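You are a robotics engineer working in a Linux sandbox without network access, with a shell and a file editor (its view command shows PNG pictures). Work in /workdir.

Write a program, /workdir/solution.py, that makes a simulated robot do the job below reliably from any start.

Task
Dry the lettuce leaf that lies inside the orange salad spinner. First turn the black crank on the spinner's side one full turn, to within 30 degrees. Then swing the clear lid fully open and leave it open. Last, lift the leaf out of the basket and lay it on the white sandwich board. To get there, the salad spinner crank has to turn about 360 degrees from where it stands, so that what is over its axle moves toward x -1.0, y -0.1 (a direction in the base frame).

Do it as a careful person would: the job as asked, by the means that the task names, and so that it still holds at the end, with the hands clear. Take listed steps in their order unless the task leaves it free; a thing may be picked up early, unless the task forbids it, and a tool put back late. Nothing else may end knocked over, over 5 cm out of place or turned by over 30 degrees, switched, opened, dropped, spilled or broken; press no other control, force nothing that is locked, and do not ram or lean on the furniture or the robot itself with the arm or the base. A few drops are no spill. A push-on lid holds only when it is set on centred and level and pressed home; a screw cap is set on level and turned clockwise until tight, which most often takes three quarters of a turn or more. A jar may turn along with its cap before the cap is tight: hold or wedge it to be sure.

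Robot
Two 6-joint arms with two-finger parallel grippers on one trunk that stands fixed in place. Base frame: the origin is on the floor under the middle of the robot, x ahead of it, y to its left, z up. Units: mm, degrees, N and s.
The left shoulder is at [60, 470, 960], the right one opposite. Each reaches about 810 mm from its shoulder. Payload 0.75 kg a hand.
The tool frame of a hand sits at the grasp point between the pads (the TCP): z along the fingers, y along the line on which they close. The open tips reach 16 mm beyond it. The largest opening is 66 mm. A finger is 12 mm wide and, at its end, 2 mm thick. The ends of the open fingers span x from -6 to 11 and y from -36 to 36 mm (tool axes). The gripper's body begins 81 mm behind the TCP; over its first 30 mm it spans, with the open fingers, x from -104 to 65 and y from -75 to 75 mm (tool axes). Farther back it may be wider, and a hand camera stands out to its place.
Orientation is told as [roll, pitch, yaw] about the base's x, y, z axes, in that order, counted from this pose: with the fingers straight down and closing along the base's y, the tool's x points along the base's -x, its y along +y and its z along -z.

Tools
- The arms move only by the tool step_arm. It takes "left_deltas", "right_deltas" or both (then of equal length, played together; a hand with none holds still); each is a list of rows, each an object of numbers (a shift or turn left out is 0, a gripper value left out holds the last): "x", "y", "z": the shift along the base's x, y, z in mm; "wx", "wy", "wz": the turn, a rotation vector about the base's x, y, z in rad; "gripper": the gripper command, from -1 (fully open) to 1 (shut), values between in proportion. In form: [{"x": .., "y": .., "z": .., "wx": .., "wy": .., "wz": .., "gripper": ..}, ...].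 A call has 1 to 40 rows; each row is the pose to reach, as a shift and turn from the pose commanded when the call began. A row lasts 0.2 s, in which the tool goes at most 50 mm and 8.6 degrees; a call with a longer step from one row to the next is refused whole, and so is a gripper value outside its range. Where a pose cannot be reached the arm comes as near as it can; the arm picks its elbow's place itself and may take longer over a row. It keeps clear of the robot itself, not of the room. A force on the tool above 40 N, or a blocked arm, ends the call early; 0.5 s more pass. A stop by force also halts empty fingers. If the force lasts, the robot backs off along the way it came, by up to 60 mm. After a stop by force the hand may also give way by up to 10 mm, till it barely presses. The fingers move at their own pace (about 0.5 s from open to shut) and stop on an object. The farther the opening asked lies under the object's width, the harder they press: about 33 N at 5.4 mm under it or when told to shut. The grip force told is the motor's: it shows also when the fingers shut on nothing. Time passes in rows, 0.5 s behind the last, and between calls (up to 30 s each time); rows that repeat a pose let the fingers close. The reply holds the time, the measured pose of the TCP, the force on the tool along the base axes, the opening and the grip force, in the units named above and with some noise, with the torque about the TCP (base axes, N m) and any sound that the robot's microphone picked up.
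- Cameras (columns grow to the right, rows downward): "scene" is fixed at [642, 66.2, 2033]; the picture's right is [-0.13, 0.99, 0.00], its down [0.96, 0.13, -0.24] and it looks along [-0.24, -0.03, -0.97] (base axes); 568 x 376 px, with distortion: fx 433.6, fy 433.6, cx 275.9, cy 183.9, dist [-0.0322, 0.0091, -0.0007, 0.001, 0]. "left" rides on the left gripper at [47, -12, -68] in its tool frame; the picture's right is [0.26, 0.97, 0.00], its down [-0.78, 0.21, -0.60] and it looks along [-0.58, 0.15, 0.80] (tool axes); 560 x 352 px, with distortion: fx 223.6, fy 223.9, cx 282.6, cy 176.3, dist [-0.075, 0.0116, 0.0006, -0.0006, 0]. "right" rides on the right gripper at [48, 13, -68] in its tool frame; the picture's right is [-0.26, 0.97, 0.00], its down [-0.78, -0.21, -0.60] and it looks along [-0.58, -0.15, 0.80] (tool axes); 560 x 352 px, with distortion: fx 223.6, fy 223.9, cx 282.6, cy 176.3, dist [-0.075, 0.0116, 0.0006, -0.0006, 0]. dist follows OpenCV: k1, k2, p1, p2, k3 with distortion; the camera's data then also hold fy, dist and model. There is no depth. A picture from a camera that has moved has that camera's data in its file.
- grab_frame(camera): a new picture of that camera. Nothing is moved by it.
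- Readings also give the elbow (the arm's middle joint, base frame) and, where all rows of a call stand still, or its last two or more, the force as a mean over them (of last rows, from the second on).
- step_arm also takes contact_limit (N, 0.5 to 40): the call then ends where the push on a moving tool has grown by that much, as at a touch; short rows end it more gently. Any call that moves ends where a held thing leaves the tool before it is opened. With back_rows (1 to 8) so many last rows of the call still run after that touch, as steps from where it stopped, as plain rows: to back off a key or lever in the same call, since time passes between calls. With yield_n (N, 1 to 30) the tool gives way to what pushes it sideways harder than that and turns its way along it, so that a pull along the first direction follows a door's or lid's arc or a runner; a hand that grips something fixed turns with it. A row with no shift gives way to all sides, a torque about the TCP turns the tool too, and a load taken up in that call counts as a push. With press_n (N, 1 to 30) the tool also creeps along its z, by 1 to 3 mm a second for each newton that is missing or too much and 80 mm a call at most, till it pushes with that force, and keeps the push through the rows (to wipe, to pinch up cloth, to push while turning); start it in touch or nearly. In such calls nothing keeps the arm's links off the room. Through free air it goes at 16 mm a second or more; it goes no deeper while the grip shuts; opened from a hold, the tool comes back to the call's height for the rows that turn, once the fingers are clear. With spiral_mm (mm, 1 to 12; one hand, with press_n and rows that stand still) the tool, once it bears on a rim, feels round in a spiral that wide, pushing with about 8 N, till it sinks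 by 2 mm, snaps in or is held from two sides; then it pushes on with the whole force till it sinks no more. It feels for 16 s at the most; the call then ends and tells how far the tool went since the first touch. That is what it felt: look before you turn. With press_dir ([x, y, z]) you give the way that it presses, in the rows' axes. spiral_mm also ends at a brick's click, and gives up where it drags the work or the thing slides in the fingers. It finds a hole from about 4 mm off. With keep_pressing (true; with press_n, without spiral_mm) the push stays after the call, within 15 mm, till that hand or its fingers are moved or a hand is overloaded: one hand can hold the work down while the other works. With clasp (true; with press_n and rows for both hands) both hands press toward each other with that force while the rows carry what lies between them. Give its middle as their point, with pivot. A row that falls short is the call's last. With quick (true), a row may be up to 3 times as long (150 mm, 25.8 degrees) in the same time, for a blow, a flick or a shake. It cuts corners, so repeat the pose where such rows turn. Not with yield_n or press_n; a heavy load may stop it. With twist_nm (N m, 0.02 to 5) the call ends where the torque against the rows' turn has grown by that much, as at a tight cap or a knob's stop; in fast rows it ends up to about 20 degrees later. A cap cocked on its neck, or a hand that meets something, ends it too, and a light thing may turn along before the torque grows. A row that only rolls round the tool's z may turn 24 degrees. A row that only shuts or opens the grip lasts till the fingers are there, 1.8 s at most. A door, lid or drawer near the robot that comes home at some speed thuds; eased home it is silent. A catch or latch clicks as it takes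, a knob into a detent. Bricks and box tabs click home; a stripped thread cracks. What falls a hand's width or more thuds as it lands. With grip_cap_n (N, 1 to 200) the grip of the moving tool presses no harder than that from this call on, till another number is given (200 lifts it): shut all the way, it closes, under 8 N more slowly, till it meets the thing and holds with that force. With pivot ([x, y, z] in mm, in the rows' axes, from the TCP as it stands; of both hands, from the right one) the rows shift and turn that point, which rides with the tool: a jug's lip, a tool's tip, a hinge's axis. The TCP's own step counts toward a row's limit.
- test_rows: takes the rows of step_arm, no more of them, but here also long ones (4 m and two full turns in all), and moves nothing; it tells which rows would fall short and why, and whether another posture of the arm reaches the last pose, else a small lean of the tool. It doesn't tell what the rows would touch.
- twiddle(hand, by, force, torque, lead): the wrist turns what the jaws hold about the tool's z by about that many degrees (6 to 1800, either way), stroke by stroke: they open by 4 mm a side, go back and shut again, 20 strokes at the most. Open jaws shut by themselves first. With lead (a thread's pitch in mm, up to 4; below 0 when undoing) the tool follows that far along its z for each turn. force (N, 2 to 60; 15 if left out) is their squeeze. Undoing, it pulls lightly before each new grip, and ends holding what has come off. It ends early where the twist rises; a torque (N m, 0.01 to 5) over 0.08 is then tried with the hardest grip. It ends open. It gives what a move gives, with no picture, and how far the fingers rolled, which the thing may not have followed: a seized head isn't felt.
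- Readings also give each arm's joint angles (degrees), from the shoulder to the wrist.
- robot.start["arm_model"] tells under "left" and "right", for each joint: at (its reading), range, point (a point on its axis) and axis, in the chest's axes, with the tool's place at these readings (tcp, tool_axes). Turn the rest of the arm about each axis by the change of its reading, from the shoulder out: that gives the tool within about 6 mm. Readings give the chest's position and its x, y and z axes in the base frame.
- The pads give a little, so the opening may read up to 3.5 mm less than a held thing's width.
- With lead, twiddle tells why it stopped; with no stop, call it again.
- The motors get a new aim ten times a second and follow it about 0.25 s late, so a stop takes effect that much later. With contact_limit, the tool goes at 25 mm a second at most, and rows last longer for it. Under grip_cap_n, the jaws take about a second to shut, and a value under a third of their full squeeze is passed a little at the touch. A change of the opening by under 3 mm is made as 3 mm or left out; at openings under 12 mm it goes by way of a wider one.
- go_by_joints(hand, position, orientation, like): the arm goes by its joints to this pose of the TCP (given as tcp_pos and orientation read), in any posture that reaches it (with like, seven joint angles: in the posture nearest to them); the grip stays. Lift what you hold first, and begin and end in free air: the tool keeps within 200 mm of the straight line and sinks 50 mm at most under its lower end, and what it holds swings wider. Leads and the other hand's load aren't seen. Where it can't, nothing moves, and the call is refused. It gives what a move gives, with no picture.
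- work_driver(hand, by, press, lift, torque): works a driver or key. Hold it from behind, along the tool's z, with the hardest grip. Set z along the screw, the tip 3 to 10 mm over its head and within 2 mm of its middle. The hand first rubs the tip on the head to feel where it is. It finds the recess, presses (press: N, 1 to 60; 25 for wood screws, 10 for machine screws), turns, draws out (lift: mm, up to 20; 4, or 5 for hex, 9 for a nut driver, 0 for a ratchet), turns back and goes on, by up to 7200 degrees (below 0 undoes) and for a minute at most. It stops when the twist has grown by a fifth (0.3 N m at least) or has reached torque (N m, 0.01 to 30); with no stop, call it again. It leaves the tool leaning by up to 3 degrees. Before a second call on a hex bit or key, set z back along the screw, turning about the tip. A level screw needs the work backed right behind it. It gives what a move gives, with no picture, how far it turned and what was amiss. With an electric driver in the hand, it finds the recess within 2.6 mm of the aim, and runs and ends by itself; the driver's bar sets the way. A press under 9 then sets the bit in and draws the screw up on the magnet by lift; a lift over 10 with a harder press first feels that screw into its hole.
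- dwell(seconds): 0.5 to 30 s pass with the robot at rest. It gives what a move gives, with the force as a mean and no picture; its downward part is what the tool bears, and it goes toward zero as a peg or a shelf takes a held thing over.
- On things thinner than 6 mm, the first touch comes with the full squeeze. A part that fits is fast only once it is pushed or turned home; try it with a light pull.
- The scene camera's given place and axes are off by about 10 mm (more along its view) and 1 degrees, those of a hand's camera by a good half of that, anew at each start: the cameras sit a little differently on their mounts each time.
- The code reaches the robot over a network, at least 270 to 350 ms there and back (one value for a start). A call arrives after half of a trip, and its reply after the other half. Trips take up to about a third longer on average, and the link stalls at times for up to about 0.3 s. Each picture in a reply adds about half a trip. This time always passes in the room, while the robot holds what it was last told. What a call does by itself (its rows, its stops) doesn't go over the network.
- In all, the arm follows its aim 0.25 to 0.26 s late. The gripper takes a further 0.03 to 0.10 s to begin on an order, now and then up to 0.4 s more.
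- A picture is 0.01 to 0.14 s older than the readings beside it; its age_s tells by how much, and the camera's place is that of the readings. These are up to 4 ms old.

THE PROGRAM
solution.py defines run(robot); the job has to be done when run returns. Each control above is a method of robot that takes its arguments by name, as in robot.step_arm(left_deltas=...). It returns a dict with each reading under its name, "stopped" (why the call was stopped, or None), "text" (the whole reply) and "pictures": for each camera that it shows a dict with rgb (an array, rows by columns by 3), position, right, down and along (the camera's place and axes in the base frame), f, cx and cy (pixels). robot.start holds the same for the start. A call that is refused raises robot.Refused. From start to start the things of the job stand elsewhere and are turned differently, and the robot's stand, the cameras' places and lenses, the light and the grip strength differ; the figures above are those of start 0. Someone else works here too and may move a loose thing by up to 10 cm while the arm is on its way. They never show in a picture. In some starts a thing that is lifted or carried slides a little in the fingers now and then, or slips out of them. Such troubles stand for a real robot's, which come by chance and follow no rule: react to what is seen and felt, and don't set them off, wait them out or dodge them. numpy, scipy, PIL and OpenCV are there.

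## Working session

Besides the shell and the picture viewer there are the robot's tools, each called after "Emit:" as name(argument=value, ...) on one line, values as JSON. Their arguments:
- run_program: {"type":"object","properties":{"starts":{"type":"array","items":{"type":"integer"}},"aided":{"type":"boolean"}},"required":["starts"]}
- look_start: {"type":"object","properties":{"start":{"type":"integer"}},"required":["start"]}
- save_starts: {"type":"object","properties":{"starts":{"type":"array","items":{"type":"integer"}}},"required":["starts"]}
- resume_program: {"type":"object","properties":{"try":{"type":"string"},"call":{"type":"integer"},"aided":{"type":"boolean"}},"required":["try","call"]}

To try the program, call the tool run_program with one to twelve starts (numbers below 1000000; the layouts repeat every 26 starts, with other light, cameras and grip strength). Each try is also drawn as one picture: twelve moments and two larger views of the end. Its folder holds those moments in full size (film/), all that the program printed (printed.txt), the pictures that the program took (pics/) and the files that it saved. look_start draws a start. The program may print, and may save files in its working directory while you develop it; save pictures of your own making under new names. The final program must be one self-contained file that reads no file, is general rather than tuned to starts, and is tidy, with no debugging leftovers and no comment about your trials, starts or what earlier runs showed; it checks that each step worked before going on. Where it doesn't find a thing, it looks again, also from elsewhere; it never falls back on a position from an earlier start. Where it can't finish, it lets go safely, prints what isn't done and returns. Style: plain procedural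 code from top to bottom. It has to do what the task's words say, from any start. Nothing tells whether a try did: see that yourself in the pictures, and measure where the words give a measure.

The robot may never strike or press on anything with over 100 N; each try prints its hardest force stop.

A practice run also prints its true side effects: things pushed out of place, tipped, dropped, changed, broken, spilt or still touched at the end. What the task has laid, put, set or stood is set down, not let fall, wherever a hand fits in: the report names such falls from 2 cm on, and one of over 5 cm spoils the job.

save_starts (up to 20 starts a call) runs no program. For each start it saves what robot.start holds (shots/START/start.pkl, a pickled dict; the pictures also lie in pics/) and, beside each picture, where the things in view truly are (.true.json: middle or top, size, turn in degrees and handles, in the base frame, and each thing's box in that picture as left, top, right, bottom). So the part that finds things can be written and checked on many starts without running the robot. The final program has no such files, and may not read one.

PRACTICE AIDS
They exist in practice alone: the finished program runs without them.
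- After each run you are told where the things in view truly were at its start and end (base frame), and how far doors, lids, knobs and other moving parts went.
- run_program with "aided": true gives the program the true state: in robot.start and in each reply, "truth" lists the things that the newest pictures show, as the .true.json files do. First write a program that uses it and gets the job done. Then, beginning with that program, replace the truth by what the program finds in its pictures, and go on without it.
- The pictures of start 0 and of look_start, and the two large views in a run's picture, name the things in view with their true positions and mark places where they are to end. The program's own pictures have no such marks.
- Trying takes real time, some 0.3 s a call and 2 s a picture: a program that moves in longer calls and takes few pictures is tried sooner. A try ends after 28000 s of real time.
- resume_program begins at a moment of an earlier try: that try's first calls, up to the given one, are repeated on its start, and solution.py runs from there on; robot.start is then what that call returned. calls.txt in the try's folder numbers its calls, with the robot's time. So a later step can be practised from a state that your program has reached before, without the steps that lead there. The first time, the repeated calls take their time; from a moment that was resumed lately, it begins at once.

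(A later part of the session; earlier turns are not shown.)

```bash
cd /workdir && cat src/h_leaf.py src/i_run.py
```

```text
# ---------------------------------------------------------------- the leaf

HOVER = np.array([0, 0, 28.0])
GROUND = ("floor", "table", "things on the table")


def hold_pose(leaf, offset, roll, lean):
    """The tool pose whose fingertips take a leaf (x, y, z, turn) by its two long edges."""
    axes = turn("z", leaf[..., 3])
    R = axes @ turn("y", lean) @ DOWN @ turn("z", roll)
    height = 2.5 - LEAF_HALF[2] + 4 * abs(np.sin(np.radians(lean)))
    tips = leaf[..., :3] + offset * axes[..., 0] + np.multiply.outer(height, [0, 0, 1])
    return tips - R @ fingertip(0, 0), R


def plan_lay(job, hand, start, offset, roll, lean):
    """Merit, tool pose and pose above it of the best way to lay the leaf down, or None.

    Where reach is short the hand leans farther, and the leaf pivots flat as it is set down.
    Where that is not enough, the leaf goes as far as it can, for the other hand to take it on.
    """
    random = np.random.default_rng(2)
    origin, axes = pose_of(job["x"], "board")
    spots = random.uniform([-150, -80, 0, -180], [120, 115, 0, 180], (15000, 4))
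    off_middle = length(spots[:, :2] / BOARD_HALF)
    spots[:, :3] = origin + spots[:, :3] @ axes.T + [0, 0, LEAF_HALF[2]]
    extra = 45 * random.uniform(-1, 1, len(spots)) * random.integers(0, 2, len(spots))
    p, R = hold_pose(spots, offset, roll, lean + extra)
    above = p + 2 * HOVER - 25 * R[..., 2]
    down, up = joints_for(job, hand, p, R), joints_for(job, hand, above, R)
    room = np.where(abs(lean + extra) < 54, np.minimum(ease(down), ease(up)), -np.inf)
    margin = leaf_margin(job["x"], spots)
    merit = (np.minimum(room, 12) + 0.3 * np.minimum(margin, 40) + 15 * (margin > 5)
             - 6 * off_middle - 0.3 * abs(extra) - 0.03 * abs(up - start).max(1))
    ranked = np.argsort(-merit)
    ranked = ranked[room[ranked] > 0][:250]
    gap = np.minimum(clearance(job, hand, down[ranked], ("table",)) + 10,
                     clearance(job, hand, up[ranked]))
    options = [(merit[k] + 0.4 * min(free, 40), k) for k, free in zip(ranked, gap) if free > 20]
    if not options:
        return None
    best, k = max(options)
    return best, (p[k], R[k]), (above[k], R[k])


def plan_lift(job, hand, p, R, opening=OPEN):
    """Merit and top pose of the best straight way up from a pose over the leaf, or None."""
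    random = np.random.default_rng(3)
    rise = BOWL_TOP - BASKET_FLOOR + 5 if length(p[:2]) < BOWL_RADIUS else 30
    change = random.uniform(-1, 1, (120, 6)) * np.linspace(0, 1, 120)[:, None]**0.5
    part = np.linspace(0, 1, 9)[1:, None, None]
    way_p = p + part * (change[:, :3] * [70, 70, 0] + [0, 0, rise])
    way_R = from_vector((22 * part * change[:, 3:]).reshape(-1, 3)).reshape(8, -1, 3, 3) @ R
    q = joints_for(job, hand, way_p, way_R)
    load = (leaf_corners(job["x"][AT["leaf"]]) + HOVER - p) @ R * (opening > 0)
    wall = gaps(way_p[..., None, :] + load @ flip(way_R), 0, LID_OPEN)["bowl"].min(-1)
    room, gap = ease(q).min(0), clearance(job, hand, q, opening=opening).min(0)
    merit = (np.minimum(room, 12) + np.minimum(gap, 22) - length(change[:, 3:])
             + 0.3 * np.minimum(wall[3:].min(0), 25))
    merit[(room < -3) | (gap < 4) | (wall.min(0) < -3) | (wall[-1] < 15)] = -np.inf
    k = merit.argmax()
    return (merit[k], way_p[-1, k], way_R[-1, k]) if np.isfinite(merit[k]) else None


def plan_pick(job, seed):
    """Merit, hand, hold and top pose that best suit both taking and laying the leaf, or None.

    The seed varies the choice among nearly equal holds.
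    """
    holds = np.mgrid[-24:25:12, 0:181:180, -45:46:7.5].reshape(3, -1).T
    p, R = map(np.array, zip(*(hold_pose(job["x"][AT["leaf"]], *hold) for hold in holds)))
    whim = np.random.default_rng(seed).uniform(0, seed, len(holds))
    ranked, options = [], []
    for hand in HANDS:
        q = joints_for(job, hand, p, R)
        room, gap = ease(q), clearance(job, hand, q, GROUND)
        merit = (np.minimum(room, 12) + np.minimum(gap, 22) - abs(holds) @ [0.3, 0, 0.1]
                 + 6 * (hand == job["hand"]) + whim)
        ranked += [(merit[k], hand, k) for k in np.flatnonzero((room > 0) & (gap > 4))]
    for merit, hand, k in sorted(ranked, reverse=True):
        start = joints_for(job, hand, p[k], R[k])
        lay = len(options) < 10 and plan_lay(job, hand, start, *holds[k])
        lift = lay and plan_lift(job, hand, p[k] + HOVER, R[k])
        if lift:
            options.append((merit + lay[0] + lift[0], hand, holds[k], lift[1:]))
    return max(options, key=lambda option: option[0], default=None)


def plan_carry(job, hand, p, R):
    """A joint path that takes the leaf to a pose, or None.

    It keeps the leaf low and nearly level, and neither near the table's edge nor over the crank.
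    """
    random = np.random.default_rng(5)
    start, goal = read_joints(job, hand), joints_for(job, hand, p, R)
    part = np.linspace(0, 1, 31)[:, None, None]
    direct_p, direct_R = pose_at(job, hand, start + part * (goal - start))
    early, late, tilt = random.uniform(-1, 1, (3, 1500, 3)) * np.linspace(0, 1, 1500)[:, None]**0.5
    over = np.r_[p[:2], max(p[2], direct_p[0, 0, 2])]
    way_p = ((1 - part)**3 * direct_p[0] + part**3 * p + 3 * part * (1 - part)
             * ((1 - part) * ((direct_p[0] + over) / 2 + 120 * early) + part * (over + 120 * late)))
    way_R = from_vector((25 * np.sin(np.pi * part) * tilt).reshape(-1, 3))
    way_R = way_R.reshape(len(part), -1, 3, 3) @ direct_R
    q = joints_for(job, hand, way_p, way_R)
    slope = length((way_R @ flip(direct_R[0]))[..., :2, 2])
    x, y, z = np.moveaxis(way_p, -1, 0)
    near_edge, over_crank = np.maximum(-80 - x, 0), np.maximum(80 - abs(x), 0) * (abs(y + 200) < 85)
    cost = (z + 150 * slope + 3 * near_edge + 3 * over_crank).mean(0)
    usable = np.flatnonzero((ease(q).min(0) > -5) & (abs(np.diff(q, axis=0)).max((0, 2)) < 14))
    for k in usable[np.argsort(cost[usable])]:
        if is_clear(job, hand, q[:, k], 22):
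            return q[1:, k]
    return None


def plan_push(job, start, end):
    """The hand, TCPs, tool axes and top pose that lead the shut fingertips along a line, or None."""
    random = np.random.default_rng(4)
    R = aimed(*random.uniform([-180, 45, -180], [180, 90, 180], (4000, 3)).T)
    p = np.array([start, end])[:, None] - R @ fingertip(0, 0)
    ranked = []
    for hand in HANDS:
        q = joints_for(job, hand, p, R)
        room = ease(q).min(0)
        usable = np.flatnonzero(room > 0)
        gap = clearance(job, hand, q[:, usable], GROUND + ("bowl",), opening=0).min(0)
        ranked += [(min(room[k], 12) + min(free, 20) + 6 * (hand == job["hand"]), hand, k)
                   for k, free in zip(usable, gap) if free > 4]
    for _, hand, k in sorted(ranked, reverse=True)[:25]:
        lift = plan_lift(job, hand, p[0, k] + HOVER, R[k], 0)
        if lift:
            return hand, p[:, k], R[k], lift[1:]
    return None


def plan_nudge(job):
    """A short push that brings the leaf to where the hand has room to take it, or None."""
    leaf = job["x"][AT["leaf"]]
    options = []
    for axis, sign in ((1, 1), (1, -1), (0, 1), (0, -1)):
        way = sign * turn("z", leaf[3])[:, axis]
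        edge = leaf[:3] - LEAF_HALF[axis] * way
        start = edge - way * np.clip(gaps(edge, 0, LID_OPEN)["bowl"] / 2, 4, 12)
        for distance in (25, 45, 65, 90):
            after = leaf + np.r_[distance * way, 0]
            if gaps(leaf_corners(after), 0, LID_OPEN)["bowl"].min() > 0:
                pick = plan_pick(dict(job, x=guessed(job["x"], "leaf", after)), 0)
                merit = pick[0] - 0.1 * distance if pick else -100 - length(after[:2])
                options.append((merit, start, edge + (distance - 4) * way))
    for _, start, end in sorted(options, key=lambda option: -option[0]):
        push = plan_push(job, start, end)
        if push:
            return push
    return None


def plan_topple(job):
    """A push that lays a leaf flat which stands on its edge, away from the bowl's wall, or None."""
    leaf, axes = pose_of(job["x"], "leaf")
    ways = np.outer([1, -1], axes[:, 1])
    way = ways[gaps(leaf + 45 * ways, 0, LID_OPEN)["bowl"].argmax()]
    return plan_push(job, *(leaf + [0, 0, 18] + np.outer([-22, 20], way)))


def holding(job, hand):
    return abs(job["reply"][hand + "_opening"] - 2 * LEAF_HALF[1] + 2) < 5


def straddle_leaf(job, hand, hold):
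    """Lower the open fingers beside the leaf, once the camera shows them centred just above it.

    They have only 3 mm to spare, so each correction comes from above, with the same friction.
    """
    for attempt in range(8):
        if not find_leaf(job, take_view(job, hand)):
            return False
        p, R = hold_pose(job["x"][AT["leaf"]], *hold)
        here, axes = read_pose(job, hand)
        miss = here - p + (axes - R) @ fingertip(0, 0)
        if length(miss[:2]) > 16 or length(to_vector(R @ axes.T)) > 12:
            return False
        if attempt and abs(miss @ R[:, 1]) < 0.7 + 0.15 * attempt:
            entered = glide(job, hand, p + 0.2 * HOVER, R, 2)
            if entered and (read_pose(job, hand)[0] - p - 0.2 * HOVER)[2] < 3:
                return glide(job, hand, p, R, 2) and (read_pose(job, hand)[0] - p)[2] < 5
        if attempt and not glide(job, hand, p + HOVER, R, 5):
            return False
        if not glide_freely(job, hand, p + 0.6 * HOVER, R, 3):
            return False
    return False


def reach_top(job, hand, top):
    """Go to the top of a way down, and see that the spinner is still under it."""
    if not travel(job, hand, joints_for(job, hand, *top)):
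        return False
    look(job, hand)
    return length(read_pose(job, hand)[0] - top[0]) < 15 and glide(job, hand, *top)


def nudge_leaf(job, hand, p, R, top):
    """Reach down beside the leaf and, if it still lies there, push it along."""
    before = job["x"][AT["leaf"]]
    if reach_top(job, hand, top):
        set_grip(job, hand, 0)
        if glide(job, hand, p[0] + HOVER, R):
            find_leaf(job, take_view(job, hand))
            if length(job["x"][AT["leaf"]] - before) < 10 and glide(job, hand, p[0], R, 4):
                glide(job, hand, p[1], R, 4)
            glide(job, hand, p[0] + HOVER, R, 8)
        glide(job, hand, *top)


def pick_leaf(job, hand, hold, top):
    """Reach down, take the leaf and come back up, with or without it."""
    p, R = hold_pose(job["x"][AT["leaf"]], *hold)
    if not reach_top(job, hand, top):
        return False
    if glide_freely(job, hand, p + HOVER, R) and straddle_leaf(job, hand, hold):
        set_grip(job, hand, 0)
        if not holding(job, hand):
            release(job, hand)
    here, axes = read_pose(job, hand)
    load = (leaf_corners(job["x"][AT["leaf"]]) - here) @ axes
    glide(job, hand, np.r_[here[:2], p[2] + HOVER[2]], axes, 5)
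    glide(job, hand, *top, 9)
    if holding(job, hand):
        job["load"][hand] = load
    return holding(job, hand)


def carry_leaf(job, hand, p, R):
    path = plan_carry(job, hand, p, R)
    if path is not None and follow(job, hand, path):
        trim_command(job, hand, path[-1])
    elif not holding(job, hand) or not travel(job, hand, joints_for(job, hand, p, R)):
        return False
    return holding(job, hand)


def set_down(job, hand, pose, top):
    """Lower the leaf from the top pose, let go and come back. False if it was lost on the way."""
    lowered = glide(job, hand, *pose, 5) and holding(job, hand)
    release(job, hand)
    glide(job, hand, *top, 8)
    return lowered


def lay_leaf(job, hand, hold, top):
    """Carry the leaf over the board, see that the board is still there, and set the leaf down.

    If there is no way to the board, the leaf goes back to where it was taken.
    """
    for _ in range(3):
        lay, board = plan_lay(job, hand, read_joints(job, hand), *hold), job["x"][AT["board"]]
        if not lay or not carry_leaf(job, hand, *lay[2]):
            break
        find_board(job, take_view(job, "scene"))
        if length(job["x"][AT["board"]] - board) < 20:
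            return set_down(job, hand, *lay[1:])
    if holding(job, hand) and carry_leaf(job, hand, *top):
        set_down(job, hand, hold_pose(job["x"][AT["leaf"]], *hold), top)
    return False


def locate_leaf(job):
    """Find the board and the leaf in the scene, or else with a hand's camera from above them."""
    hand = job["hand"]
    release(job, hand)
    park(job, hand)
    views, board = [], False
    basket, beside = np.array([0, 0, BASKET_FLOOR]), np.array([0, -BOWL_RADIUS - 180, 0])
    for seed, target in enumerate((None, basket, beside, basket, beside)):
        if seed == 0 or overlook(job, hand, target, 330, 66 - 4 * seed, seed):
            views.append(take_view(job, hand if seed else "scene"))
            track(job, views[-1])
            board = board or find_board(job, views[-1])
            if board and any(find_leaf(job, view, 0.68) for view in views[::-1]):
                return True
    return board and any(find_leaf(job, view, 0.5, lying)
                         for lying in (True, False) for view in views[::-1])


def move_leaf(job):
    """Take the leaf from wherever it lies to the board, until it is seen lying where it was laid.

    A leaf that could first be laid only near the board's edge is passed on toward the middle.
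    """
    laid, layings, misses = False, 0, 0
    for attempt in range(14):
        if not locate_leaf(job):
            return False
        leaf, board = job["x"][AT["leaf"]], job["x"][AT["board"]]
        flat = abs(abs(job["x"][AT["roll of the leaf"]][0]) - 90) > 45
        done = laid and flat and leaf_margin(job["x"], leaf) > 0
        if done and (layings > 1 or length(leaf[:2] - board[:2]) < 95):
            return True
        pick = flat and misses < 3 and plan_pick(job, attempt)
        plan = pick[1:] if pick else not done and (plan_nudge(job) if flat else plan_topple(job))
        if not plan:
            return done
        if plan[0] != job["hand"]:
            survey(job, plan[0])
        elif pick:
            laid = pick_leaf(job, *plan) and lay_leaf(job, *plan)
            layings, misses = (layings + 1, 0) if laid else (layings, misses + 1)
        else:
            nudge_leaf(job, *plan)
            laid, misses = False, 0
    return False


# ---------------------------------------------------------------- the job

def new_job(robot):
    """What the program keeps: the last reply, the estimate, and each hand's command and load."""
    job = {"robot": robot, "reply": robot.start, "hand": None, "x": np.zeros(ENDS[-1]),
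           "P": np.diag(np.concatenate(list(SPREAD.values()))**2),
           "home": {}, "last look": {}, "command": {}, "mount": {}, "load": {}}
    job["x"][AT["spinner"]] = [0, 0, TABLE_HEIGHT, 0]
    for hand in HANDS:
        q = job["home"][hand] = job["last look"][hand] = read_joints(job, hand)
        p, R = arm_chain(hand, q)[2:]
        picture = robot.start["pictures"][hand]
        job["mount"][hand] = ((picture["position"] - p) @ R, R.T @ picture_axes(picture))
        job["command"][hand] = arm_chain(hand, q - 0.8 * dead_band(q)[0])[2:]
        job["load"][hand] = np.zeros((0, 3))
    return job


def run(robot):
    job = new_job(robot)
    steps = [(locate_spinner, "finding the salad spinner"),
             (calibrate_cameras, "calibrating the hand cameras"),
             (turn_crank, "turning the crank"),
             (open_lid, "opening the lid"),
             (move_leaf, "laying the leaf on the board"),
             (keep_lid_open, "seeing that the lid has stayed open")]
    while steps and steps[0][0](job):
        steps.pop(0)
    for hand in HANDS:
        release(job, hand)
        park(job, hand)
    print("Not done: " + ", ".join(name for _, name in steps) if steps else "Done.")
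```

```bash
cd /workdir && cat src/b_clear.py src/c_move.py src/f_crank.py src/g_lid.py
```

```text
# ---------------------------------------------------------------- clearance

# A finger's cross-sections: tool z, its span in x, and its span outward from the pad.
FINGER_SECTIONS = [(16, -1, 9, 0, 2), (8, -4, 10, 0, 5), (0, -7, 12, 1, 9), (-10, -10, 14, 1, 13),
                   (-22, -15, 17, 2, 18), (-35, -21, 22, 3, 23), (-50, -26, 29, 5, 27),
                   (-66, -24, 24, 4, 28)]
# Balls (x, y, z, radius) that cover the rail, both cameras, the motor and the wrist.
HAND_BALLS = np.array(
    [(x, y, -88, 12) for x in (-11, 11) for y in (-65, -44, -22, 0, 22, 44, 65)]
    + [(50, y, -80, 15) for y in (-13, 13)] + [(28, 0, -86, 13)]
    + [(x, y, z, 16) for x, z in ((-102, -108), (-80, -118)) for y in (-10, 10)]
    + [(-50, 0, -124, 20), (-14, 0, -115, 32), (0, 0, -150, 30), (0, 0, -175, 32)], float)


def arm_balls(job, hand, q, opening=OPEN):
    """Centres in the base frame, and radii, of balls that cover the arm, the hand and its load.

    The fingers and the load are points of radius 0.
    """
    fingers = [(x, side * (opening / 2 + y), z) for z, x0, x1, y0, y1 in FINGER_SECTIONS
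               for x in (x0, x1) for y in (y0, y1) for side in (-1, 1)]
    points = np.vstack([fingers, job["load"][hand]])
    elbow, wrist = arm_chain(hand, q + job["x"][AT[hand + " joints"]])[:2]
    p, R = tool_pose(job["x"], hand, q)
    share = np.linspace(0, 1, 8)[:, None]
    centres = np.concatenate([p[..., None, :] + np.vstack([points, HAND_BALLS[:, :3]]) @ flip(R),
                              wrist[..., None, :] + share * (elbow - wrist)[..., None, :]], -2)
    return centres, np.r_[np.zeros(len(points)), HAND_BALLS[:, 3], np.full(len(share), 38.0)]


def box_gap(*outside):
    """Signed distance to a box, from how far a point is outside it along each axis."""
    outside = np.array(outside)
    return np.sqrt((np.maximum(outside, 0) ** 2).sum(0)) + np.minimum(outside.max(0), 0)


def beyond(value, low, high):
    return np.maximum(low - value, value - high)


def gaps(P, crank, lid):
    """Distances from points in the spinner's frame to the table and to the spinner's parts."""
    x, y, z = np.moveaxis(P, -1, 0)
    cx, cy, cz = np.moveaxis((P - AXLE) @ turn("y", -crank), -1, 0)
    lx, ly, lz = np.moveaxis((P - HINGE) @ turn("y", lid) + HINGE, -1, 0)
    out = np.hypot(x, y)
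    return {
        "table": z - BOARD_TOP,
        "things on the table": box_gap(z - 55, -100 - y, BOWL_RADIUS - out),
        "bowl": box_gap(beyond(out, BASKET_RADIUS, BOWL_RADIUS), z - BOWL_TOP),
        "floor": box_gap(out - BOWL_RADIUS, z - BASKET_FLOOR),
        "hinge": box_gap(beyond(x, 145, 175), abs(y) - 25, z - 188),
        "gearbox": box_gap(abs(x) - 24, beyond(y, -173, -142), z - 161),
        "arm": box_gap(abs(cx) - 8, beyond(cy, -8, 2), beyond(cz, -10, 77)),
        "handle": box_gap(np.hypot(cx, cz - CRANK_RADIUS) - 12, beyond(cy, -77, -7)),
        "lid": box_gap(np.hypot(lx, ly) - BOWL_RADIUS, beyond(lz, BOWL_TOP, LID_TOP)),
        "knob": box_gap(np.hypot(lx - KNOB_X, ly) - 18, beyond(lz, LID_TOP, 218)),
    }


def clearance(job, hand, q, ignore=(), crank=None, lid=None, opening=OPEN):
    """The least distance of the arm and hand from everything else, for each row of q.

    Only the fingers may come near the parts named in ignore.
    """
    x = job["x"]
    crank = x[AT["crank"]][0] if crank is None else crank
    lid = x[AT["lid"]][0] if lid is None else lid
    P, radius = arm_balls(job, hand, q, opening)
    origin, axes = pose_of(x)
    from_shoulder = P - SHOULDER[hand]
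    own_base = box_gap(length(from_shoulder[..., :2]) - 75, from_shoulder[..., 2] - 60)
    own_deck = box_gap(P[..., 0] - 175, abs(P[..., 1]) - 590, P[..., 2] - 845)
    least = np.minimum(own_base, own_deck)
    for name, gap in gaps((P - origin) @ axes, crank, lid).items():
        least = np.minimum(least, np.where(radius > 0, gap, np.inf) if name in ignore else gap)
    return (least - radius).min(-1)


# ---------------------------------------------------------------- moving

def read_joints(job, hand):
    reply = job["reply"]
    R = Rotation.from_euler("xyz", reply[hand + "_orientation"], degrees=True).as_matrix()
    return arm_joints(hand, np.array(reply[hand + "_tcp_pos"], float), R @ DOWN)


def read_pose(job, hand):
    return pose_at(job, hand, read_joints(job, hand))


def dead_band(q):
    """How far each joint sags from its command, and how far friction lets it trail."""
    upper, fore = np.sin(np.radians([q[1] + 11.3, q[1] + q[2]]))
    tool = arm_chain("left", np.r_[0, q[1:]])[3][0, 2]
    shoulder_load = 0.6 * upper + 0.3 * fore + 0.1 * tool
    elbow_load = 0.75 * fore + 0.25 * tool
    return (np.array([0, 2 * shoulder_load, 0.7 * elbow_load, 0, 0, 0]),
            np.array([0.15, 0.5 + abs(shoulder_load), 0.45, 0.15, 0.3, 0.15]))


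def send(job, hand, commands, opening):
    """Command joint angles row by row, as tool poses. False if the arm stopped on the way."""
    poses, last = [], job["command"][hand]
    for q, width in zip(commands, np.broadcast_to(opening, len(commands))):
        pose = arm_chain(hand, q)[2:]
        poses += [(p, R, width) for p, R in zip(*between(last, pose, 48, 8.3))]
        last = pose
    for first in range(0, len(poses), 40):
        p0, R0 = job["command"][hand]
        rows = []
        for p, R, width in poses[first:first + 40]:
            numbers = np.r_[p - p0, np.radians(to_vector(R @ R0.T))].tolist()
            rows.append(dict(zip(("x", "y", "z", "wx", "wy", "wz"), numbers)))
            if width is not None:
                rows[-1]["gripper"] = float(1 - 2 * width / OPEN)
        try:
            reply = job["reply"] = job["robot"].step_arm(**{hand + "_deltas": rows})
        except job["robot"].Refused:
            return False
        if reply["stopped"] or "out of reach" in reply["text"]:
            job["command"][hand] = arm_chain(hand, read_joints(job, hand))[2:]
            return False
        job["command"][hand] = (p, R)
    return True


def follow(job, hand, path, opening=None):
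    """Lead the joints along a path, commanding each ahead by its sag and friction."""
    at = read_joints(job, hand)
    sag, friction = dead_band(at)
    lead = np.clip((arm_joints(hand, *job["command"][hand]) - at + sag) / friction, -1, 1)
    commands = []
    for q in path:
        lead = np.clip(lead + (q - at) / 0.06, -1, 1)
        sag, friction = dead_band(q)
        commands.append(q - sag + lead * friction)
        at = q
    return send(job, hand, commands, opening)


def joint_path(corners):
    pace = np.array([3.5, 3.5, 4.5, 7, 7, 8])
    legs = [np.linspace(a, b, int((abs(b - a) / pace).max()) + 2)[1:]
            for a, b in zip(corners, corners[1:])]
    return np.vstack(legs)


def is_clear(job, hand, path, wanted):
    """Whether a joint path keeps wanted mm from everything, or less where its ends are nearer."""
    gap, places = clearance(job, hand, path), arm_chain(hand, path)[2]
    away = length(places[:, None] - places[[0, -1]])
    return (gap >= np.minimum(wanted, (gap[[0, -1]] - 2 + 0.25 * away).min(1))).all()


def plan_way(job, hand, goal):
    """A short joint path to goal that keeps clear of everything, or None."""
    start = read_joints(job, hand)
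    random = np.random.default_rng(0)
    scatter = np.array([12, 18, 22, 25, 25, 25])
    routes = [np.array([start, goal])]
    for k in range(400):
        part = np.sort(random.uniform(0, 1, (1 + k % 2, 1)), 0)
        aside = scatter * random.normal(size=(len(part), 6)) * random.uniform(0.3, 1.2)
        stops = np.clip(start + part * (goal - start) + aside, JOINT_LOW + 8, JOINT_HIGH - 4)
        routes.append(np.vstack([start, stops, goal]))
    routes.sort(key=lambda route: length(np.diff(route, axis=0) / scatter).sum())
    for wanted in (30, 12):
        for route in routes:
            if is_clear(job, hand, np.vstack([start, joint_path(route)]), wanted):
                return joint_path(route)
    return None


def trim_command(job, hand, goal):
    """In free air, count what lies between the joints and their goal as an error of the command."""
    error = np.clip(read_joints(job, hand) - goal, -3, 3)
    job["command"][hand] = arm_chain(hand, arm_joints(hand, *job["command"][hand]) + error)[2:]


def settle(job, hand, goal):
    for _ in range(2):
        if length(arm_chain(hand, read_joints(job, hand))[2] - arm_chain(hand, goal)[2]) > 3:
            trim_command(job, hand, goal)
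            follow(job, hand, [goal])


def travel(job, hand, goal):
    """Go to joint angles by a clear way; after a stop, plan again from there."""
    for _ in range(3):
        path = plan_way(job, hand, goal)
        if path is None:
            return False
        if follow(job, hand, path):
            settle(job, hand, goal)
            return True
    return False


def glide(job, hand, p, R, step=12.0):
    """Go straight to a pose in the spinner's frame, by step mm a row."""
    path = joints_for(job, hand, *between(read_pose(job, hand), (p, R), step))
    return joint_room(path).min() > -6 and follow(job, hand, path)


def glide_freely(job, hand, p, R, step=12.0):
    """Glide through free air, and learn from where the hand comes to rest."""
    if not glide(job, hand, p, R, step):
        return False
    trim_command(job, hand, joints_for(job, hand, p, R))
    return True


def set_grip(job, hand, opening, force=GENTLE):
    """Work the fingers with the arm at rest, and return the opening they came to."""
    rows = [{"gripper": 1 - 2 * opening / OPEN}]
    job["reply"] = job["robot"].step_arm(**{hand + "_deltas": rows}, grip_cap_n=force)
    return job["reply"][hand + "_opening"]


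def release(job, hand):
    """Open the fingers fully. They skip small changes, so from nearly open they first close a bit."""
    missing = OPEN - job["reply"][hand + "_opening"]
    if 0.9 < missing < 4:
        set_grip(job, hand, OPEN - 8)
    if missing > 0.9:
        set_grip(job, hand, OPEN)
    job["load"][hand] = np.zeros((0, 3))


def park(job, hand):
    home = job["home"][hand]
    return abs(read_joints(job, hand) - home).max() < 5 or travel(job, hand, home)


def ease(q):
    """How far the joints are from their limits and the elbow from being stretched."""
    return np.minimum(joint_room(q), q[..., 2] - 48)


# ---------------------------------------------------------------- the crank

STAND_OFF = 48.0


def stroke_poses(start, sweeps, R, carry):
    """Tool poses that hold the handle while the crank turns on from start by each of sweeps.

    The handle does not spin on its pin, so the tool turns along by the share carry.
    """
    p = AXLE + turn("y", -start - sweeps) @ [0, -50, CRANK_RADIUS]
    return p, turn("y", -carry * sweeps) @ R


def plan_stroke(job, wanted):
    """The hand, tool axes, carry and sweep of the best next stroke, or None."""
    start = job["x"][AT["crank"]][0]
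    sweeps = np.linspace(0, wanted / np.ceil(wanted / 125), 13)
    lean, swing, roll, carry = np.mgrid[-40:91:10, -180:180:10, -90:91:180, 0.5:1.1:0.25].reshape(4, -1)
    first = turn("y", -swing) @ turn("x", lean) @ DOWN @ turn("z", roll)
    p, R = stroke_poses(start, sweeps, first[:, None], carry[:, None])
    options = []
    for hand in HANDS:
        on, off = (joints_for(job, hand, p - back * R[..., 2], R) for back in (0, STAND_OFF))
        room = np.minimum(ease(on), ease(off))
        room[:, 1:][abs(np.diff(on, axis=1)).max(2) > 2.2 * sweeps[1]] = -1
        room = np.minimum.accumulate(room, 1)
        usable = np.flatnonzero(room[:, 2] > 0)
        gap = clearance(job, hand, on[usable], ("handle",), start + sweeps)
        gap = np.minimum.accumulate(gap, 1)
        detour = abs(off[:, 0] - read_joints(job, hand)).max(1)
        for k, free in zip(usable, gap):
            for end in np.flatnonzero((room[k] > 0) & (free > 9))[2:]:
                merit = (sweeps[end] * carry[k] + 2 * min(room[k, end], 14)
                         + 1.5 * min(free[end], 20) - 0.12 * detour[k]
                         + 25 * (hand == job["hand"]))
                options.append((merit, hand, k, end))
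    if not options:
        return None
    _, hand, k, end = max(options)
    return hand, first[k], carry[k], sweeps[end]


def make_stroke(job, hand, first, carry, sweep, goal):
    """Take the handle, turn the crank on by sweep but not past goal, and let go again."""
    p, R = stroke_poses(job["x"][AT["crank"]][0], 0, first, carry)
    if not travel(job, hand, joints_for(job, hand, p - STAND_OFF * R[:, 2], R)):
        return False
    seen = look(job, hand)
    p, R = stroke_poses(job["x"][AT["crank"]][0], 0, first, carry)
    if not seen or length(p - STAND_OFF * R[:, 2] - read_pose(job, hand)[0]) > 22:
        return False
    turned = False
    if glide(job, hand, p, R, 8):
        track(job, take_view(job, hand))
        start = job["x"][AT["crank"]][0]
        sweep = goal - start if goal - start < sweep + 6 else sweep
        p, R = stroke_poses(start, np.linspace(0, sweep, int(abs(sweep) / 3.5) + 2), first, carry)
        if glide(job, hand, p[0], R[0]) and 15 < set_grip(job, hand, 0, FIRM) < 32:
            turned = follow(job, hand, joints_for(job, hand, p, R))
            x, _, z = (read_pose(job, hand)[0] - AXLE) @ turn("y", -start)
            assume(job, "crank", start + np.degrees(np.arctan2(-x, z)), [4])
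    set_grip(job, hand, OPEN, FIRM)
    doubt(job, "spinner", [3, 3, 0, 1])
    p, R = read_pose(job, hand)
    glide(job, hand, p - STAND_OFF * R[:, 2], R)
    return bool(look(job, hand)) and turned


def turn_crank(job):
    """Turn the crank once round, stroke by stroke, measuring its angle after each."""
    stroke = plan_stroke(job, 360)
    if not stroke or not survey(job, stroke[0]):
        return False
    goal = job["x"][AT["crank"]][0] + 360
    for _ in range(20):
        wanted = goal - job["x"][AT["crank"]][0]
        stroke = wanted > 8 and plan_stroke(job, wanted)
        if not stroke:
            break
        if stroke[0] != job["hand"] or not make_stroke(job, *stroke, goal):
            doubt(job, "crank", [5])
            if not survey(job, stroke[0]):
                return False
    return abs(goal - job["x"][AT["crank"]][0]) < 25


# ---------------------------------------------------------------- the lid

# The rows of a lid course at which lifting, closing in, unhooking and pushing end.
LID_STAGES = (16, 24, 30, 62)


def lid_course(side, finger, slant, late_slant, late_pitch, end_place, end_heading, end_pitch):
    """Rows of lid angle, TCP, tool axes and opening that swing the lid open.

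    The knob cannot be held all the way, and the lid drops when let go. So one finger hooks
    under the knob's head from the given side and lifts, the other closes in under the rim and
    takes the lid over, and then pushes it past its balance.
    """
    level = 90 - 90 * side * finger
    keys = np.array([[0, slant, 22, 18, 0, OPEN],
                     [25, late_slant, late_pitch, 60, 0, OPEN],
                     [25, late_slant, late_pitch, 60, 0, 32 + late_pitch],
                     [25, late_slant, late_pitch, 60, 22, 32 + late_pitch]])
    rows = np.arange(LID_STAGES[2] + 1)
    angle, slants, pitch, roll, back, opening = (
        np.interp(rows, [0, *LID_STAGES[:3]], column) for column in keys.T)
    R = turn("y", angle) @ aimed(-side * slants, pitch, level + side * roll)
    hook = [KNOB_X, 0, 191.5] - 7 * turn("z", -side * slant)[:, 0] + np.outer(back, [0.2, side, 0])
    p = with_lid(angle, hook) - apply(R, fingertip(finger, opening))

    share = np.linspace(0, 1, LID_STAGES[3] - LID_STAGES[2] + 1)[1:]
    push_angle = angle[-1] + share * (99 - angle[-1])
    push_opening = np.minimum(opening[-1] + 130 * share, OPEN)
    end_R = aimed(-side * end_heading, end_pitch, level + side * (90 - end_place))
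    push_R = from_vector(np.outer(share, to_vector(end_R @ R[-1].T))) @ R[-1]
    x, y, z = with_lid(-angle[-1], p[-1] + R[-1] @ fingertip(-finger, opening[-1]))
    first_place = np.degrees(np.arctan2(side * y, -x))
    place = np.radians(first_place + share**2 * (end_place - first_place))
    early = np.minimum(4 * share, 1)
    out = np.hypot(x, y) + early * (115 - np.hypot(x, y))
    prop = np.c_[-out * np.cos(place), side * out * np.sin(place), z + early * (BOWL_TOP - 2 - z)]
    push_p = with_lid(push_angle, prop) - apply(push_R, fingertip(-finger, push_opening))
    return (np.r_[angle, push_angle], np.r_[p, push_p], np.r_[R, push_R],
            np.r_[opening, push_opening])


def plan_lid(job):
    """The hand and course that leave the joints and the hand the most room, or None."""
    random = np.random.default_rng(1)
    count = 2500
    slant = random.uniform(38, 76, count)
    choices = np.c_[random.choice([-1, 1], (count, 2)), slant,
                    np.maximum(slant + random.uniform(-16, 4, count), 30),
                    random.uniform([5, 15, -50, -15], [15, 70, 60, 25], (count, 4))]
    angle, p, R, opening = map(np.array, zip(*(lid_course(*choice) for choice in choices)))
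    ranked = []
    for hand in HANDS:
        q = joints_for(job, hand, p, R)
        room = ease(q).min(1)
        travel = abs(np.diff(q, axis=1)).max(2)
        merit = (np.minimum(room, 12) - 0.15 * abs(slant - 54) - 0.05 * choices[:, 5]
                 - 0.06 * travel[:, :LID_STAGES[2]].sum(1) - 0.02 * travel.sum(1))
        ranked += [(merit[k], hand, k) for k in np.flatnonzero((room > 0) & (travel.max(1) < 12))]
    for _, hand, k in sorted(ranked, reverse=True)[:150]:
        q = joints_for(job, hand, p[k], R[k])
        if clearance(job, hand, q, ignore=("lid", "knob", "bowl"), lid=angle[k]).min() > 12:
            return hand, choices[k]
    return None


def measure_lid(job, camera, angles):
    """The lid's angle by its knob or its disc, starting from each of some angles, or None."""
    view = take_view(job, camera)
    assume(job, "lid", angles[0], [6])
    results = []
    for moved in ([2, 2, 0, 0.7], [25, 25, 0, 8]):
        P = loosened(job["P"], "spinner", moved)
        for angle in angles:
            guess = guessed(job["x"], "lid", angle)
            names = spinner_parts(guess)
            result = fit(guess, P, view, names + ("disc",) if angle > 30 else names)
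            proof = max(share(result, "knob"), angle > 30 and share(result, "disc") + 0.1)
            if proof > 0.5 and share(result, *names) > 0.4:
                results.append((proof, result))
        if results:
            accept(job, max(results, key=lambda pair: pair[0])[1])
            return job["x"][AT["lid"]][0]
    return None


def hook_knob(job, hand, p, R):
    """Slide a fingertip under the knob's head, looking on the way."""
    back = -unit(R[:, 2] * [1, 1, 0])
    stations = [p + 35 * back + [0, 0, 40], p + 35 * back + [0, 0, 10], p + 18 * back, p]
    if not travel(job, hand, joints_for(job, hand, stations[0], R)):
        return False
    for here, onward, step in zip(stations, stations[1:], (10, 6, 4)):
        if not look(job, hand) or length(read_pose(job, hand)[0] - here) > 2.5 * step + 5:
            return False
        if not (glide if onward is p else glide_freely)(job, hand, onward, R, step):
            return False
    return True


def swing_lid(job, hand, choice):
    """Hook the knob, see that the lid comes along, swing it over and draw the hand back."""
    angle, p, R, opening = lid_course(*choice)
    if hook_knob(job, hand, p[0], R[0]):
        path = joints_for(job, hand, p, R)
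        stops = (0, 8, 40, len(path) - 1)
        for first, last in zip(stops, stops[1:]):
            went = follow(job, hand, path[first + 1:last + 1], opening[first + 1:last + 1])
            if went and last == stops[-1]:
                glide(job, hand, p[-1] - 50 * R[-1, :, 2], R[-1])
                return
            seen = measure_lid(job, hand, (angle[last], 0))
            if seen is not None and seen < 4 and first > 0:
                break
            if not went or (seen is not None and seen < 4):
                follow(job, hand, path[last::-1], opening[last::-1])
                break
    here, R = read_pose(job, hand)
    glide(job, hand, here - 35 * R[:, 2], R, 8)


def check_lid(job, hand):
    """Whether the lid, left to itself, stands open or has fallen shut; None if not seen."""
    angle = measure_lid(job, "scene", (LID_OPEN, 0))
    for seed, (height, steep) in enumerate(((300, 35), (200, 55), (330, 20))):
        if angle is None and overlook(job, hand, np.array([60, 0, height]), 330, steep, seed):
            angle = measure_lid(job, hand, (LID_OPEN, 0))
    if angle is None and park(job, hand):
        angle = measure_lid(job, "scene", (LID_OPEN, 0))
    if angle is not None and angle < 20:
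        assume(job, "lid", 0, SPREAD["lid"])
    return angle


def open_lid(job):
    for _ in range(4):
        plan = plan_lid(job)
        if not plan or not survey(job, plan[0]):
            return False
        hand, choice = plan_lid(job) or plan
        if hand == job["hand"]:
            swing_lid(job, hand, choice)
            angle = check_lid(job, hand)
            if angle is None or angle > LID_OPEN - 7:
                return angle is not None
    return False


def keep_lid_open(job):
    angle = check_lid(job, job["hand"])
    return angle is not None and (angle > LID_OPEN - 7 or open_lid(job))
```

```bash
cd /workdir && cat dev/log.py dev/full.py dev/drop.py dev/res.py tr.sh show.py vd.py b1.py f1.py p3.py
```

```text
import pickle, types, time, traceback
np.set_printoptions(precision=1, suppress=True, linewidth=200)
LOG = []
TRUE = {}
JOBS = []
def logged(robot):
    last = dict(robot.start); LOG.append(('start', dict(last), None, None)); TRUE.update(things(last))
    def wrap(name):
        def f(**kw):
            r = getattr(robot, name)(**kw)
            if name == 'grab_frame': e = dict(last, **r)
            else: last.clear(); last.update(r); e = dict(r)
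            TRUE.update(things(r))
            state = None
            if JOBS and name == 'grab_frame':
                import copy
                state = copy.deepcopy({k: v for k, v in JOBS[0].items() if k not in ('robot', 'reply')})
            LOG.append((name, e, kw, state))
            x = [l for l in r['text'].split('\n') if not l.startswith(('left_', 'right_', 'chest', 'taken', 'left joints', 'right joints', 'clock'))]
            if x: print('  [call %d]' % (len(LOG) - 1), ' | '.join(x)[:200])
            return r
        return f
    return types.SimpleNamespace(start=robot.start, Refused=robot.Refused, **{n: wrap(n) for n in ('step_arm', 'grab_frame', 'dwell', 'test_rows', 'go_by_joints')})
def save(): pickle.dump(LOG, open('log.pkl', 'wb'))
def things(r): return {x['name']: x for x in r.get('truth') or []}
def true_spinner(T):
    c = T['salad spinner crank']; l = T['salad spinner lid']
    d = np.array(l['pivot']) - np.array(c['pivot']); yaw = np.degrees(np.arctan2(d[1], d[0]) - np.arctan2(180, 160))
    R = turn('z', yaw)
    return np.r_[(np.array(l['pivot']) - R @ HINGE + np.array(c['pivot']) - R @ AXLE) / 2, yaw]
def true_leaf(T):
    s = true_spinner(T); l = T['lettuce leaf']
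    return np.r_[(np.array(l['centre']) - s[:3]) @ turn('z', s[3]), (l['yaw'] + 90 - s[3]) % 180, l['tilt']]
def fs(f): return ' '.join('%s %d/%d' % (k[:4], *v) for k, v in f.items() if v[1])
def state_line(job):
    x = job['x']; t = 'cr %.1f lid %.1f' % (x[4], x[5])
    if x[AT['leaf']].any(): t += ' leaf %s' % x[AT['leaf']]
    try:
        t += ' | dsp %s true cr %s lid %s' % (x[:4] - true_spinner(TRUE), TRUE['salad spinner crank']['now'], TRUE['salad spinner lid']['now'])
        if x[AT['leaf']].any(): t += ' leaf %s' % true_leaf(TRUE)
    except KeyError: t += ' sp %s' % x[:4]
    return t
DEPTH = [0]
def traced(name):
    f = globals()[name]
    def g(job, *a, **k):
        DEPTH[0] += 1; t = time.process_time()
        try: r = f(job, *a, **k)
        finally: DEPTH[0] -= 1
        arg = [v['camera'] if isinstance(v, dict) and 'camera' in v else np.round(v, 1) if isinstance(v, float) else v for v in a if not isinstance(v, (np.ndarray, list, tuple)) and not (isinstance(v, dict) and 'camera' not in v)]
        if isinstance(r, dict) and 'fits' in r: res = fs(r['fits'])
        elif isinstance(r, tuple): res = ' '.join(str(np.round(v, 2) if not isinstance(v, str) else v) for v in r if isinstance(v, str) or (not isinstance(v, (tuple, list, dict)) and np.size(v) < 9))
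        elif isinstance(r, np.ndarray): res = str(r.shape)
        else: res = str(r)[:60]
        extra = state_line(job) if name in ('track', 'find_leaf', 'measure_lid') else ''
        if name in ('glide', 'set_grip'): extra = 'at %s F %s' % (read_pose(job, a[0])[0], job['reply'][a[0] + '_force'])
        if name == 'find_board': extra = str(job['x'][AT['board']])
        print('%s#%d t%.0f %s(%s) -> %s %s [%.1fs]' % (' ' * DEPTH[0], len(LOG) - 1, job['reply']['clock'], ','.join(map(str, arg)), name and res, '', extra, time.process_time() - t) if 0 else
              '%s#%d t%.0f %s(%s) -> %s  %s [%.1fs]' % (' ' * DEPTH[0], len(LOG) - 1, job['reply']['clock'], name, ','.join(map(str, arg)), res, extra, time.process_time() - t))
        return r
    globals()[name] = g
def trace_all():
    for n in ('track find_spinner find_board find_leaf overlook survey locate_spinner travel glide set_grip plan_stroke make_stroke turn_crank '
              'calibrate_cameras reach_top plan_carry carry_leaf set_down hook_knob check_lid plan_lid swing_lid open_lid measure_lid plan_pick plan_nudge nudge_leaf straddle_leaf pick_leaf lay_leaf move_leaf locate_leaf leaf_on_board').split():
        if n in globals(): traced(n)
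    f = new_job
    def g(robot):
        JOBS.append(f(robot)); return JOBS[0]
    globals()['new_job'] = g
plain_run = run
def run(robot):
    import sys, io
    out = io.StringIO(); keep = sys.stdout; sys.stdout = out
    trace_all()
    try: plain_run(logged(robot))
    except Exception: traceback.print_exc(file=sys.stdout)
    sys.stdout = keep
    open('trace.txt', 'w').write(out.getvalue())
    lines = out.getvalue().split('\n')
    bad = [l.strip()[:110] for l in lines if ('-> False' in l or '[call' in l or 'Error' in l or ('-> None' in l and not any(w in l for w in ('swing_lid', 'plan_pick', 'nudge_leaf'))))]
    print('\n'.join(bad[:10] + lines[-2:-1]))
    save()
plain_send = send
DROP = {'left': 3, 'at': None, 'rng': None}
def send(job, hand, commands, opening):
    if DROP['rng'] is None: DROP['rng'] = np.random.default_rng(int(job['robot'].start['pictures']['scene']['rgb'].sum()))
    if job['x'][AT['leaf']].any() and holding(job, hand) and job['reply'][hand + '_finger_force'] > 1.5 and DROP['left']:
        if DROP['at'] is None: DROP['at'] = int(DROP['rng'].integers(8, 50 if length(job['x'][AT['leaf']][:2]) < 150 else 25))
        if DROP['at'] < len(commands):
            plain_send(job, hand, commands[:DROP['at'] + 1], opening)
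            print('[call] TEST DROP at', read_pose(job, hand)[0])
            set_grip(job, hand, OPEN); set_grip(job, hand, 0)
            DROP.update(at=None, left=DROP['left'] - 1)
            job['command'][hand] = arm_chain(hand, read_joints(job, hand) - dead_band(read_joints(job, hand))[0])[2:] if 0 else job['command'][hand]
            return False
        DROP['at'] -= len(commands)
    return plain_send(job, hand, commands, opening)
def run(robot):
    robot.start = dict(robot.start, pictures={h: robot.grab_frame(camera=h)['pictures'][h] for h in HANDS})
    job = new_job(robot)
    job['x'][AT['lid']] = 100
    print(locate_spinner(job) and calibrate_cameras(job) and survey(job, 'left') and move_leaf(job) and keep_lid_open(job))
#!/bin/bash
sed -n "/$2/,\$p" runs/$1/trace.txt | grep -v plan_lay | sed 's/| dsp[^]]*]//; s/true cr/T/; s/ \[[0-9.]*s\]$//; s/  */ /g; s/lid [0-9.]* leaf/leaf/g' | cut -c1-200
exec(open('vd.py').read())
L=load(sys.argv[1]);ims=[]
ks=[int(a) for a in sys.argv[3:]]
for k in ks:
    while L[k][0]!='grab_frame': k+=1
    job,v=job_at(L,k);nx=[e[3] for e in L[k+1:] if e[3]];x=nx[0]['x'] if nx else job['x']
    names=spinner_parts(x)+(('leaf',) if x[AT['leaf']].any() else ())+(('board',) if x[AT['board']].any() else ())
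    ims.append(draw(v,x,names,1,str(k)))
sheet(ims,int(sys.argv[2]))
import glob,time,sys,copy
exec(''.join(open(f).read() for f in sorted(glob.glob('src/*.py'))+['dev/log.py']))
from PIL import Image
def job_of(start): return new_job(types.SimpleNamespace(start=start))
def draw(view,x=None,names=None,s=2,text='',x0=None):
    im=cv2.resize(np.array(view['picture']['rgb'],np.uint8),None,fx=s,fy=s,interpolation=cv2.INTER_CUBIC)
    def dots(px,c):
        for u in px: cv2.circle(im,tuple(np.round(((u+.5)*s-.5)*8).astype(int)),8,c,-1,cv2.LINE_AA,3)
    if x0 is not None: dots(project(x0,view,outline(x0,view,names)),(60,60,255))
    if x is not None:
        pts=outline(x,view,names)
        if len(pts['name']):
            px=project(x,view,pts);miss,clear=nearest_edges(view,pts,px,1.5);good=(clear>.35)&(miss**2/(.52+pts['slack']**2)<3)
            dots(px[good],(0,255,255));dots(px[~good],(255,0,255))
    cv2.putText(im,text,(4,14),0,.45,(255,255,0));return im
def sheet(ims,cols,out='m.png'):
    h=max(i.shape[0] for i in ims);w=max(i.shape[1] for i in ims)
    M=np.zeros((h*((len(ims)+cols-1)//cols),w*cols,3),np.uint8)
    for j,i in enumerate(ims): M[h*(j//cols):h*(j//cols)+i.shape[0],w*(j%cols):w*(j%cols)+i.shape[1]]=i
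    Image.fromarray(M).save(out)
def load(run): return pickle.load(open(glob.glob('runs/%s*/log.pkl'%run)[0],'rb'))
def replay_view(job,e):
    cam=e[2]['camera'];job['reply']=e[1];job['robot']=types.SimpleNamespace(grab_frame=lambda camera:e[1]);return take_view(job,cam)
def job_at(L,k):
    job=copy.deepcopy(L[k][3]);return job,replay_view(job,L[k])
_load=load
def load(run):
    L=_load(run);k=AT['roll of the leaf'].start
    for e in L:
        if e[3] and len(e[3]['x'])<ENDS[-1]:
            e[3]['x']=np.insert(e[3]['x'],k,0);P=np.insert(np.insert(e[3]['P'],k,0,0),k,0,1);P[k,k]=.01;e[3]['P']=P
    return L
exec(open('vd.py').read())
from multiprocessing import Pool
import os
S=pickle.load(open('stands.pkl','rb'))
def prep(i):
    st=pickle.load(open('shots/%d/start.pkl'%i,'rb'));job=job_of(st);v=make_view(job,'scene',st['pictures']['scene'])
    f='shots/%d/sp.pkl'%i
    if not os.path.exists(f):
        r=find_spinner(job,v);pickle.dump(r,open(f,'wb'))
    r=pickle.load(open(f,'rb'))
    if r: accept(job,r)
    return job,v,r
def go(i):
    job,v,r=prep(i)
    if not r: return i,None,None,None
    t=time.time();ok=find_board(job,v);b=job['x'][AT['board']];e=np.r_[b[:2]-S[i]['board'][:2],(b[3]-S[i]['byaw']+90)%180-90]
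    im=draw(v,job['x'],('board',),1,'');o,A=frames(job['x'],v)['spinner'];c=to_pixels(v['picture'],o+A@S[i]['board']).astype(int)
    im=np.pad(im,((100,100),(100,100),(0,0)))[c[1]:c[1]+200,c[0]:c[0]+200].copy();cv2.putText(im,str(i),(4,14),0,.45,(255,255,0))
    return i,ok,e,im,time.time()-t
if __name__=='__main__':
    R=Pool(2).map(go,range(99));bad=[r for r in R if not r[1] or length(r[2][:2])>10]
    for r in bad: print(r[:3])
    print(np.percentile([length(r[2][:2]) for r in R if r[1]],[50,90]),R[0][4])
    if bad: sheet([r[3] for r in bad if r[3] is not None],6)
exec(open('vd.py').read())
import re
from multiprocessing import Pool
FITS=[];_fit=fit
def fit(*a):
    FITS.append(_fit(*a));return FITS[-1]
def go(d):
    run=d[5:]+'/..'*0;L=load(run+'/../'+run if 0 else run);tr=open(glob.glob('runs/%s*/trace.txt'%run)[0]).read();T={};TT=[];out=[]
    for e in L: T.update(things(e[1]));TT.append(dict(T))
    for m in re.finditer(r'#(\d+) t\d+ find_leaf\((\w+)\) -> (\w+)',tr):
        k=int(m[1]);job,v=job_at(L,k);FITS.clear()
        if not job['x'][AT['board']].any(): track(job,v);find_board(job,v);FITS.clear()
        ok=find_leaf(job,v);tl=true_leaf(TT[k]);n=len(FITS)
        best=[max([(r['merit'],share(r,'leaf')) for r in FITS if abs(r['x'][10]-a)<9],default=(0,0)) for a in (0,180)]
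        oke=None
        if not ok: oke=find_leaf(job,v,True)
        out.append((run,k,m[2],m[3],ok,oke,round(job['x'][10]),np.round(best,2).ravel().tolist(),np.round(job['x'][6:9]-tl[:3]),tl[4]))
    return out
if __name__=='__main__':
    R=sum(Pool(2).map(go,['runs/019_start0']+sorted(glob.glob('runs/021_start[1358]?')+glob.glob('runs/021_start66')+glob.glob('runs/023_start2?'))),[])
    for r in R:
        if r[6]!=0 and r[2]!='scene' or not r[4] or r[3]=='False' or abs(r[8]).max()>5: print(*r)
    print(sorted((max(r[7][1::2]),int(abs(r[8]).max())) for r in R if r[2]=='scene' and r[4])[:20])
    H=np.array([r[7] for r in R if r[2]!='scene' and r[4]]);print(len(R),len(H),np.percentile(H[:,0]-H[:,2],[0,5,50]),np.percentile(H[:,1],[0,5,50])*100,np.percentile(H[:,3],[0,5,50])*100,sum(r[6]==180 for r in R if r[2]=='scene'))
exec(open('p1.py').read().split("if __name__")[0])
from multiprocessing import Pool
np.set_printoptions(precision=0)
def f(a):
    i,leaf=a;job=fake(i);job['x'][AT['lid']]=100;job['x'][AT['leaf']]=leaf;t=time.time();out=[]
    for n in range(6):
        l=job['x'][AT['leaf']].copy()
        if leaf_margin(job['x'],l)>0: out.append('OK');break
        pk=plan_pick(job,n)
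        if pk:
            m,h,hold,top=pk;job['hand']=h
            job['q'][h]=HOME;w0=plan_way(job,h,joints_for(job,h,*top));job['q'][h]=joints_for(job,h,*top);P,RR=hold_pose(l,*hold);job['load'][h]=(leaf_corners(l)-P)@RR
            lay=plan_lay(job,h,job['q'][h],*hold)
            if not lay: out.append('NOLAY');break
            _,(p,R),ab=lay;ax=np.cross(R[:,1],[0,0,1])*(1 if hold[1]==0 else -1)
            w=plan_carry(job,h,*ab);c='NOCARRY'
            if w is not None:
                P,RR=pose_at(job,h,w);c='x%.0f z%.0f t%.0f'%(P[:,0].min(),P[:,2].max(),np.degrees(np.arccos((RR@top[1].T)[:,2,2].min())))
            job['load'][h]=np.zeros((0,3))
            job['x'][AT['leaf']]=np.r_[(p+R@fingertip(0,0)-hold[0]*ax)[:2],18,np.degrees(np.arctan2(ax[1],ax[0]))]
            out.append('pick %s%s %s%s'%(h[0],hold,c,' NOWAY' if w0 is None else ''))
        else:
            nd=plan_nudge(job)
            if not nd: out.append('STUCK');break
            d=nd[1][1]-nd[1][0];d=d-6*unit(d);job['hand']=nd[0];job['x'][AT['leaf']]+=np.r_[d,0];out.append('nudge %s%s'%(nd[0][0],d[:2].round()))
    return ('%d leaf %s '%(i,np.round(leaf))+' | '.join(out)+' %.1fs'%(time.time()-t)).replace('. ',' ').replace('  ',' ')
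rng=np.random.default_rng(0);A=[(i,[0,-55,30,90]) for i in IDS]
if len(sys.argv)>1:
  A=[]
  for i in map(int,sys.argv[1:]):
    while 1:
        l=np.r_[rng.uniform(-80,80,2),30,90+rng.normal()*15]
        if length(leaf_corners(l)[:,:2]).max()<112: break
    A.append((i,l))
for o in Pool(2).map(f,A,1): print(o)
```

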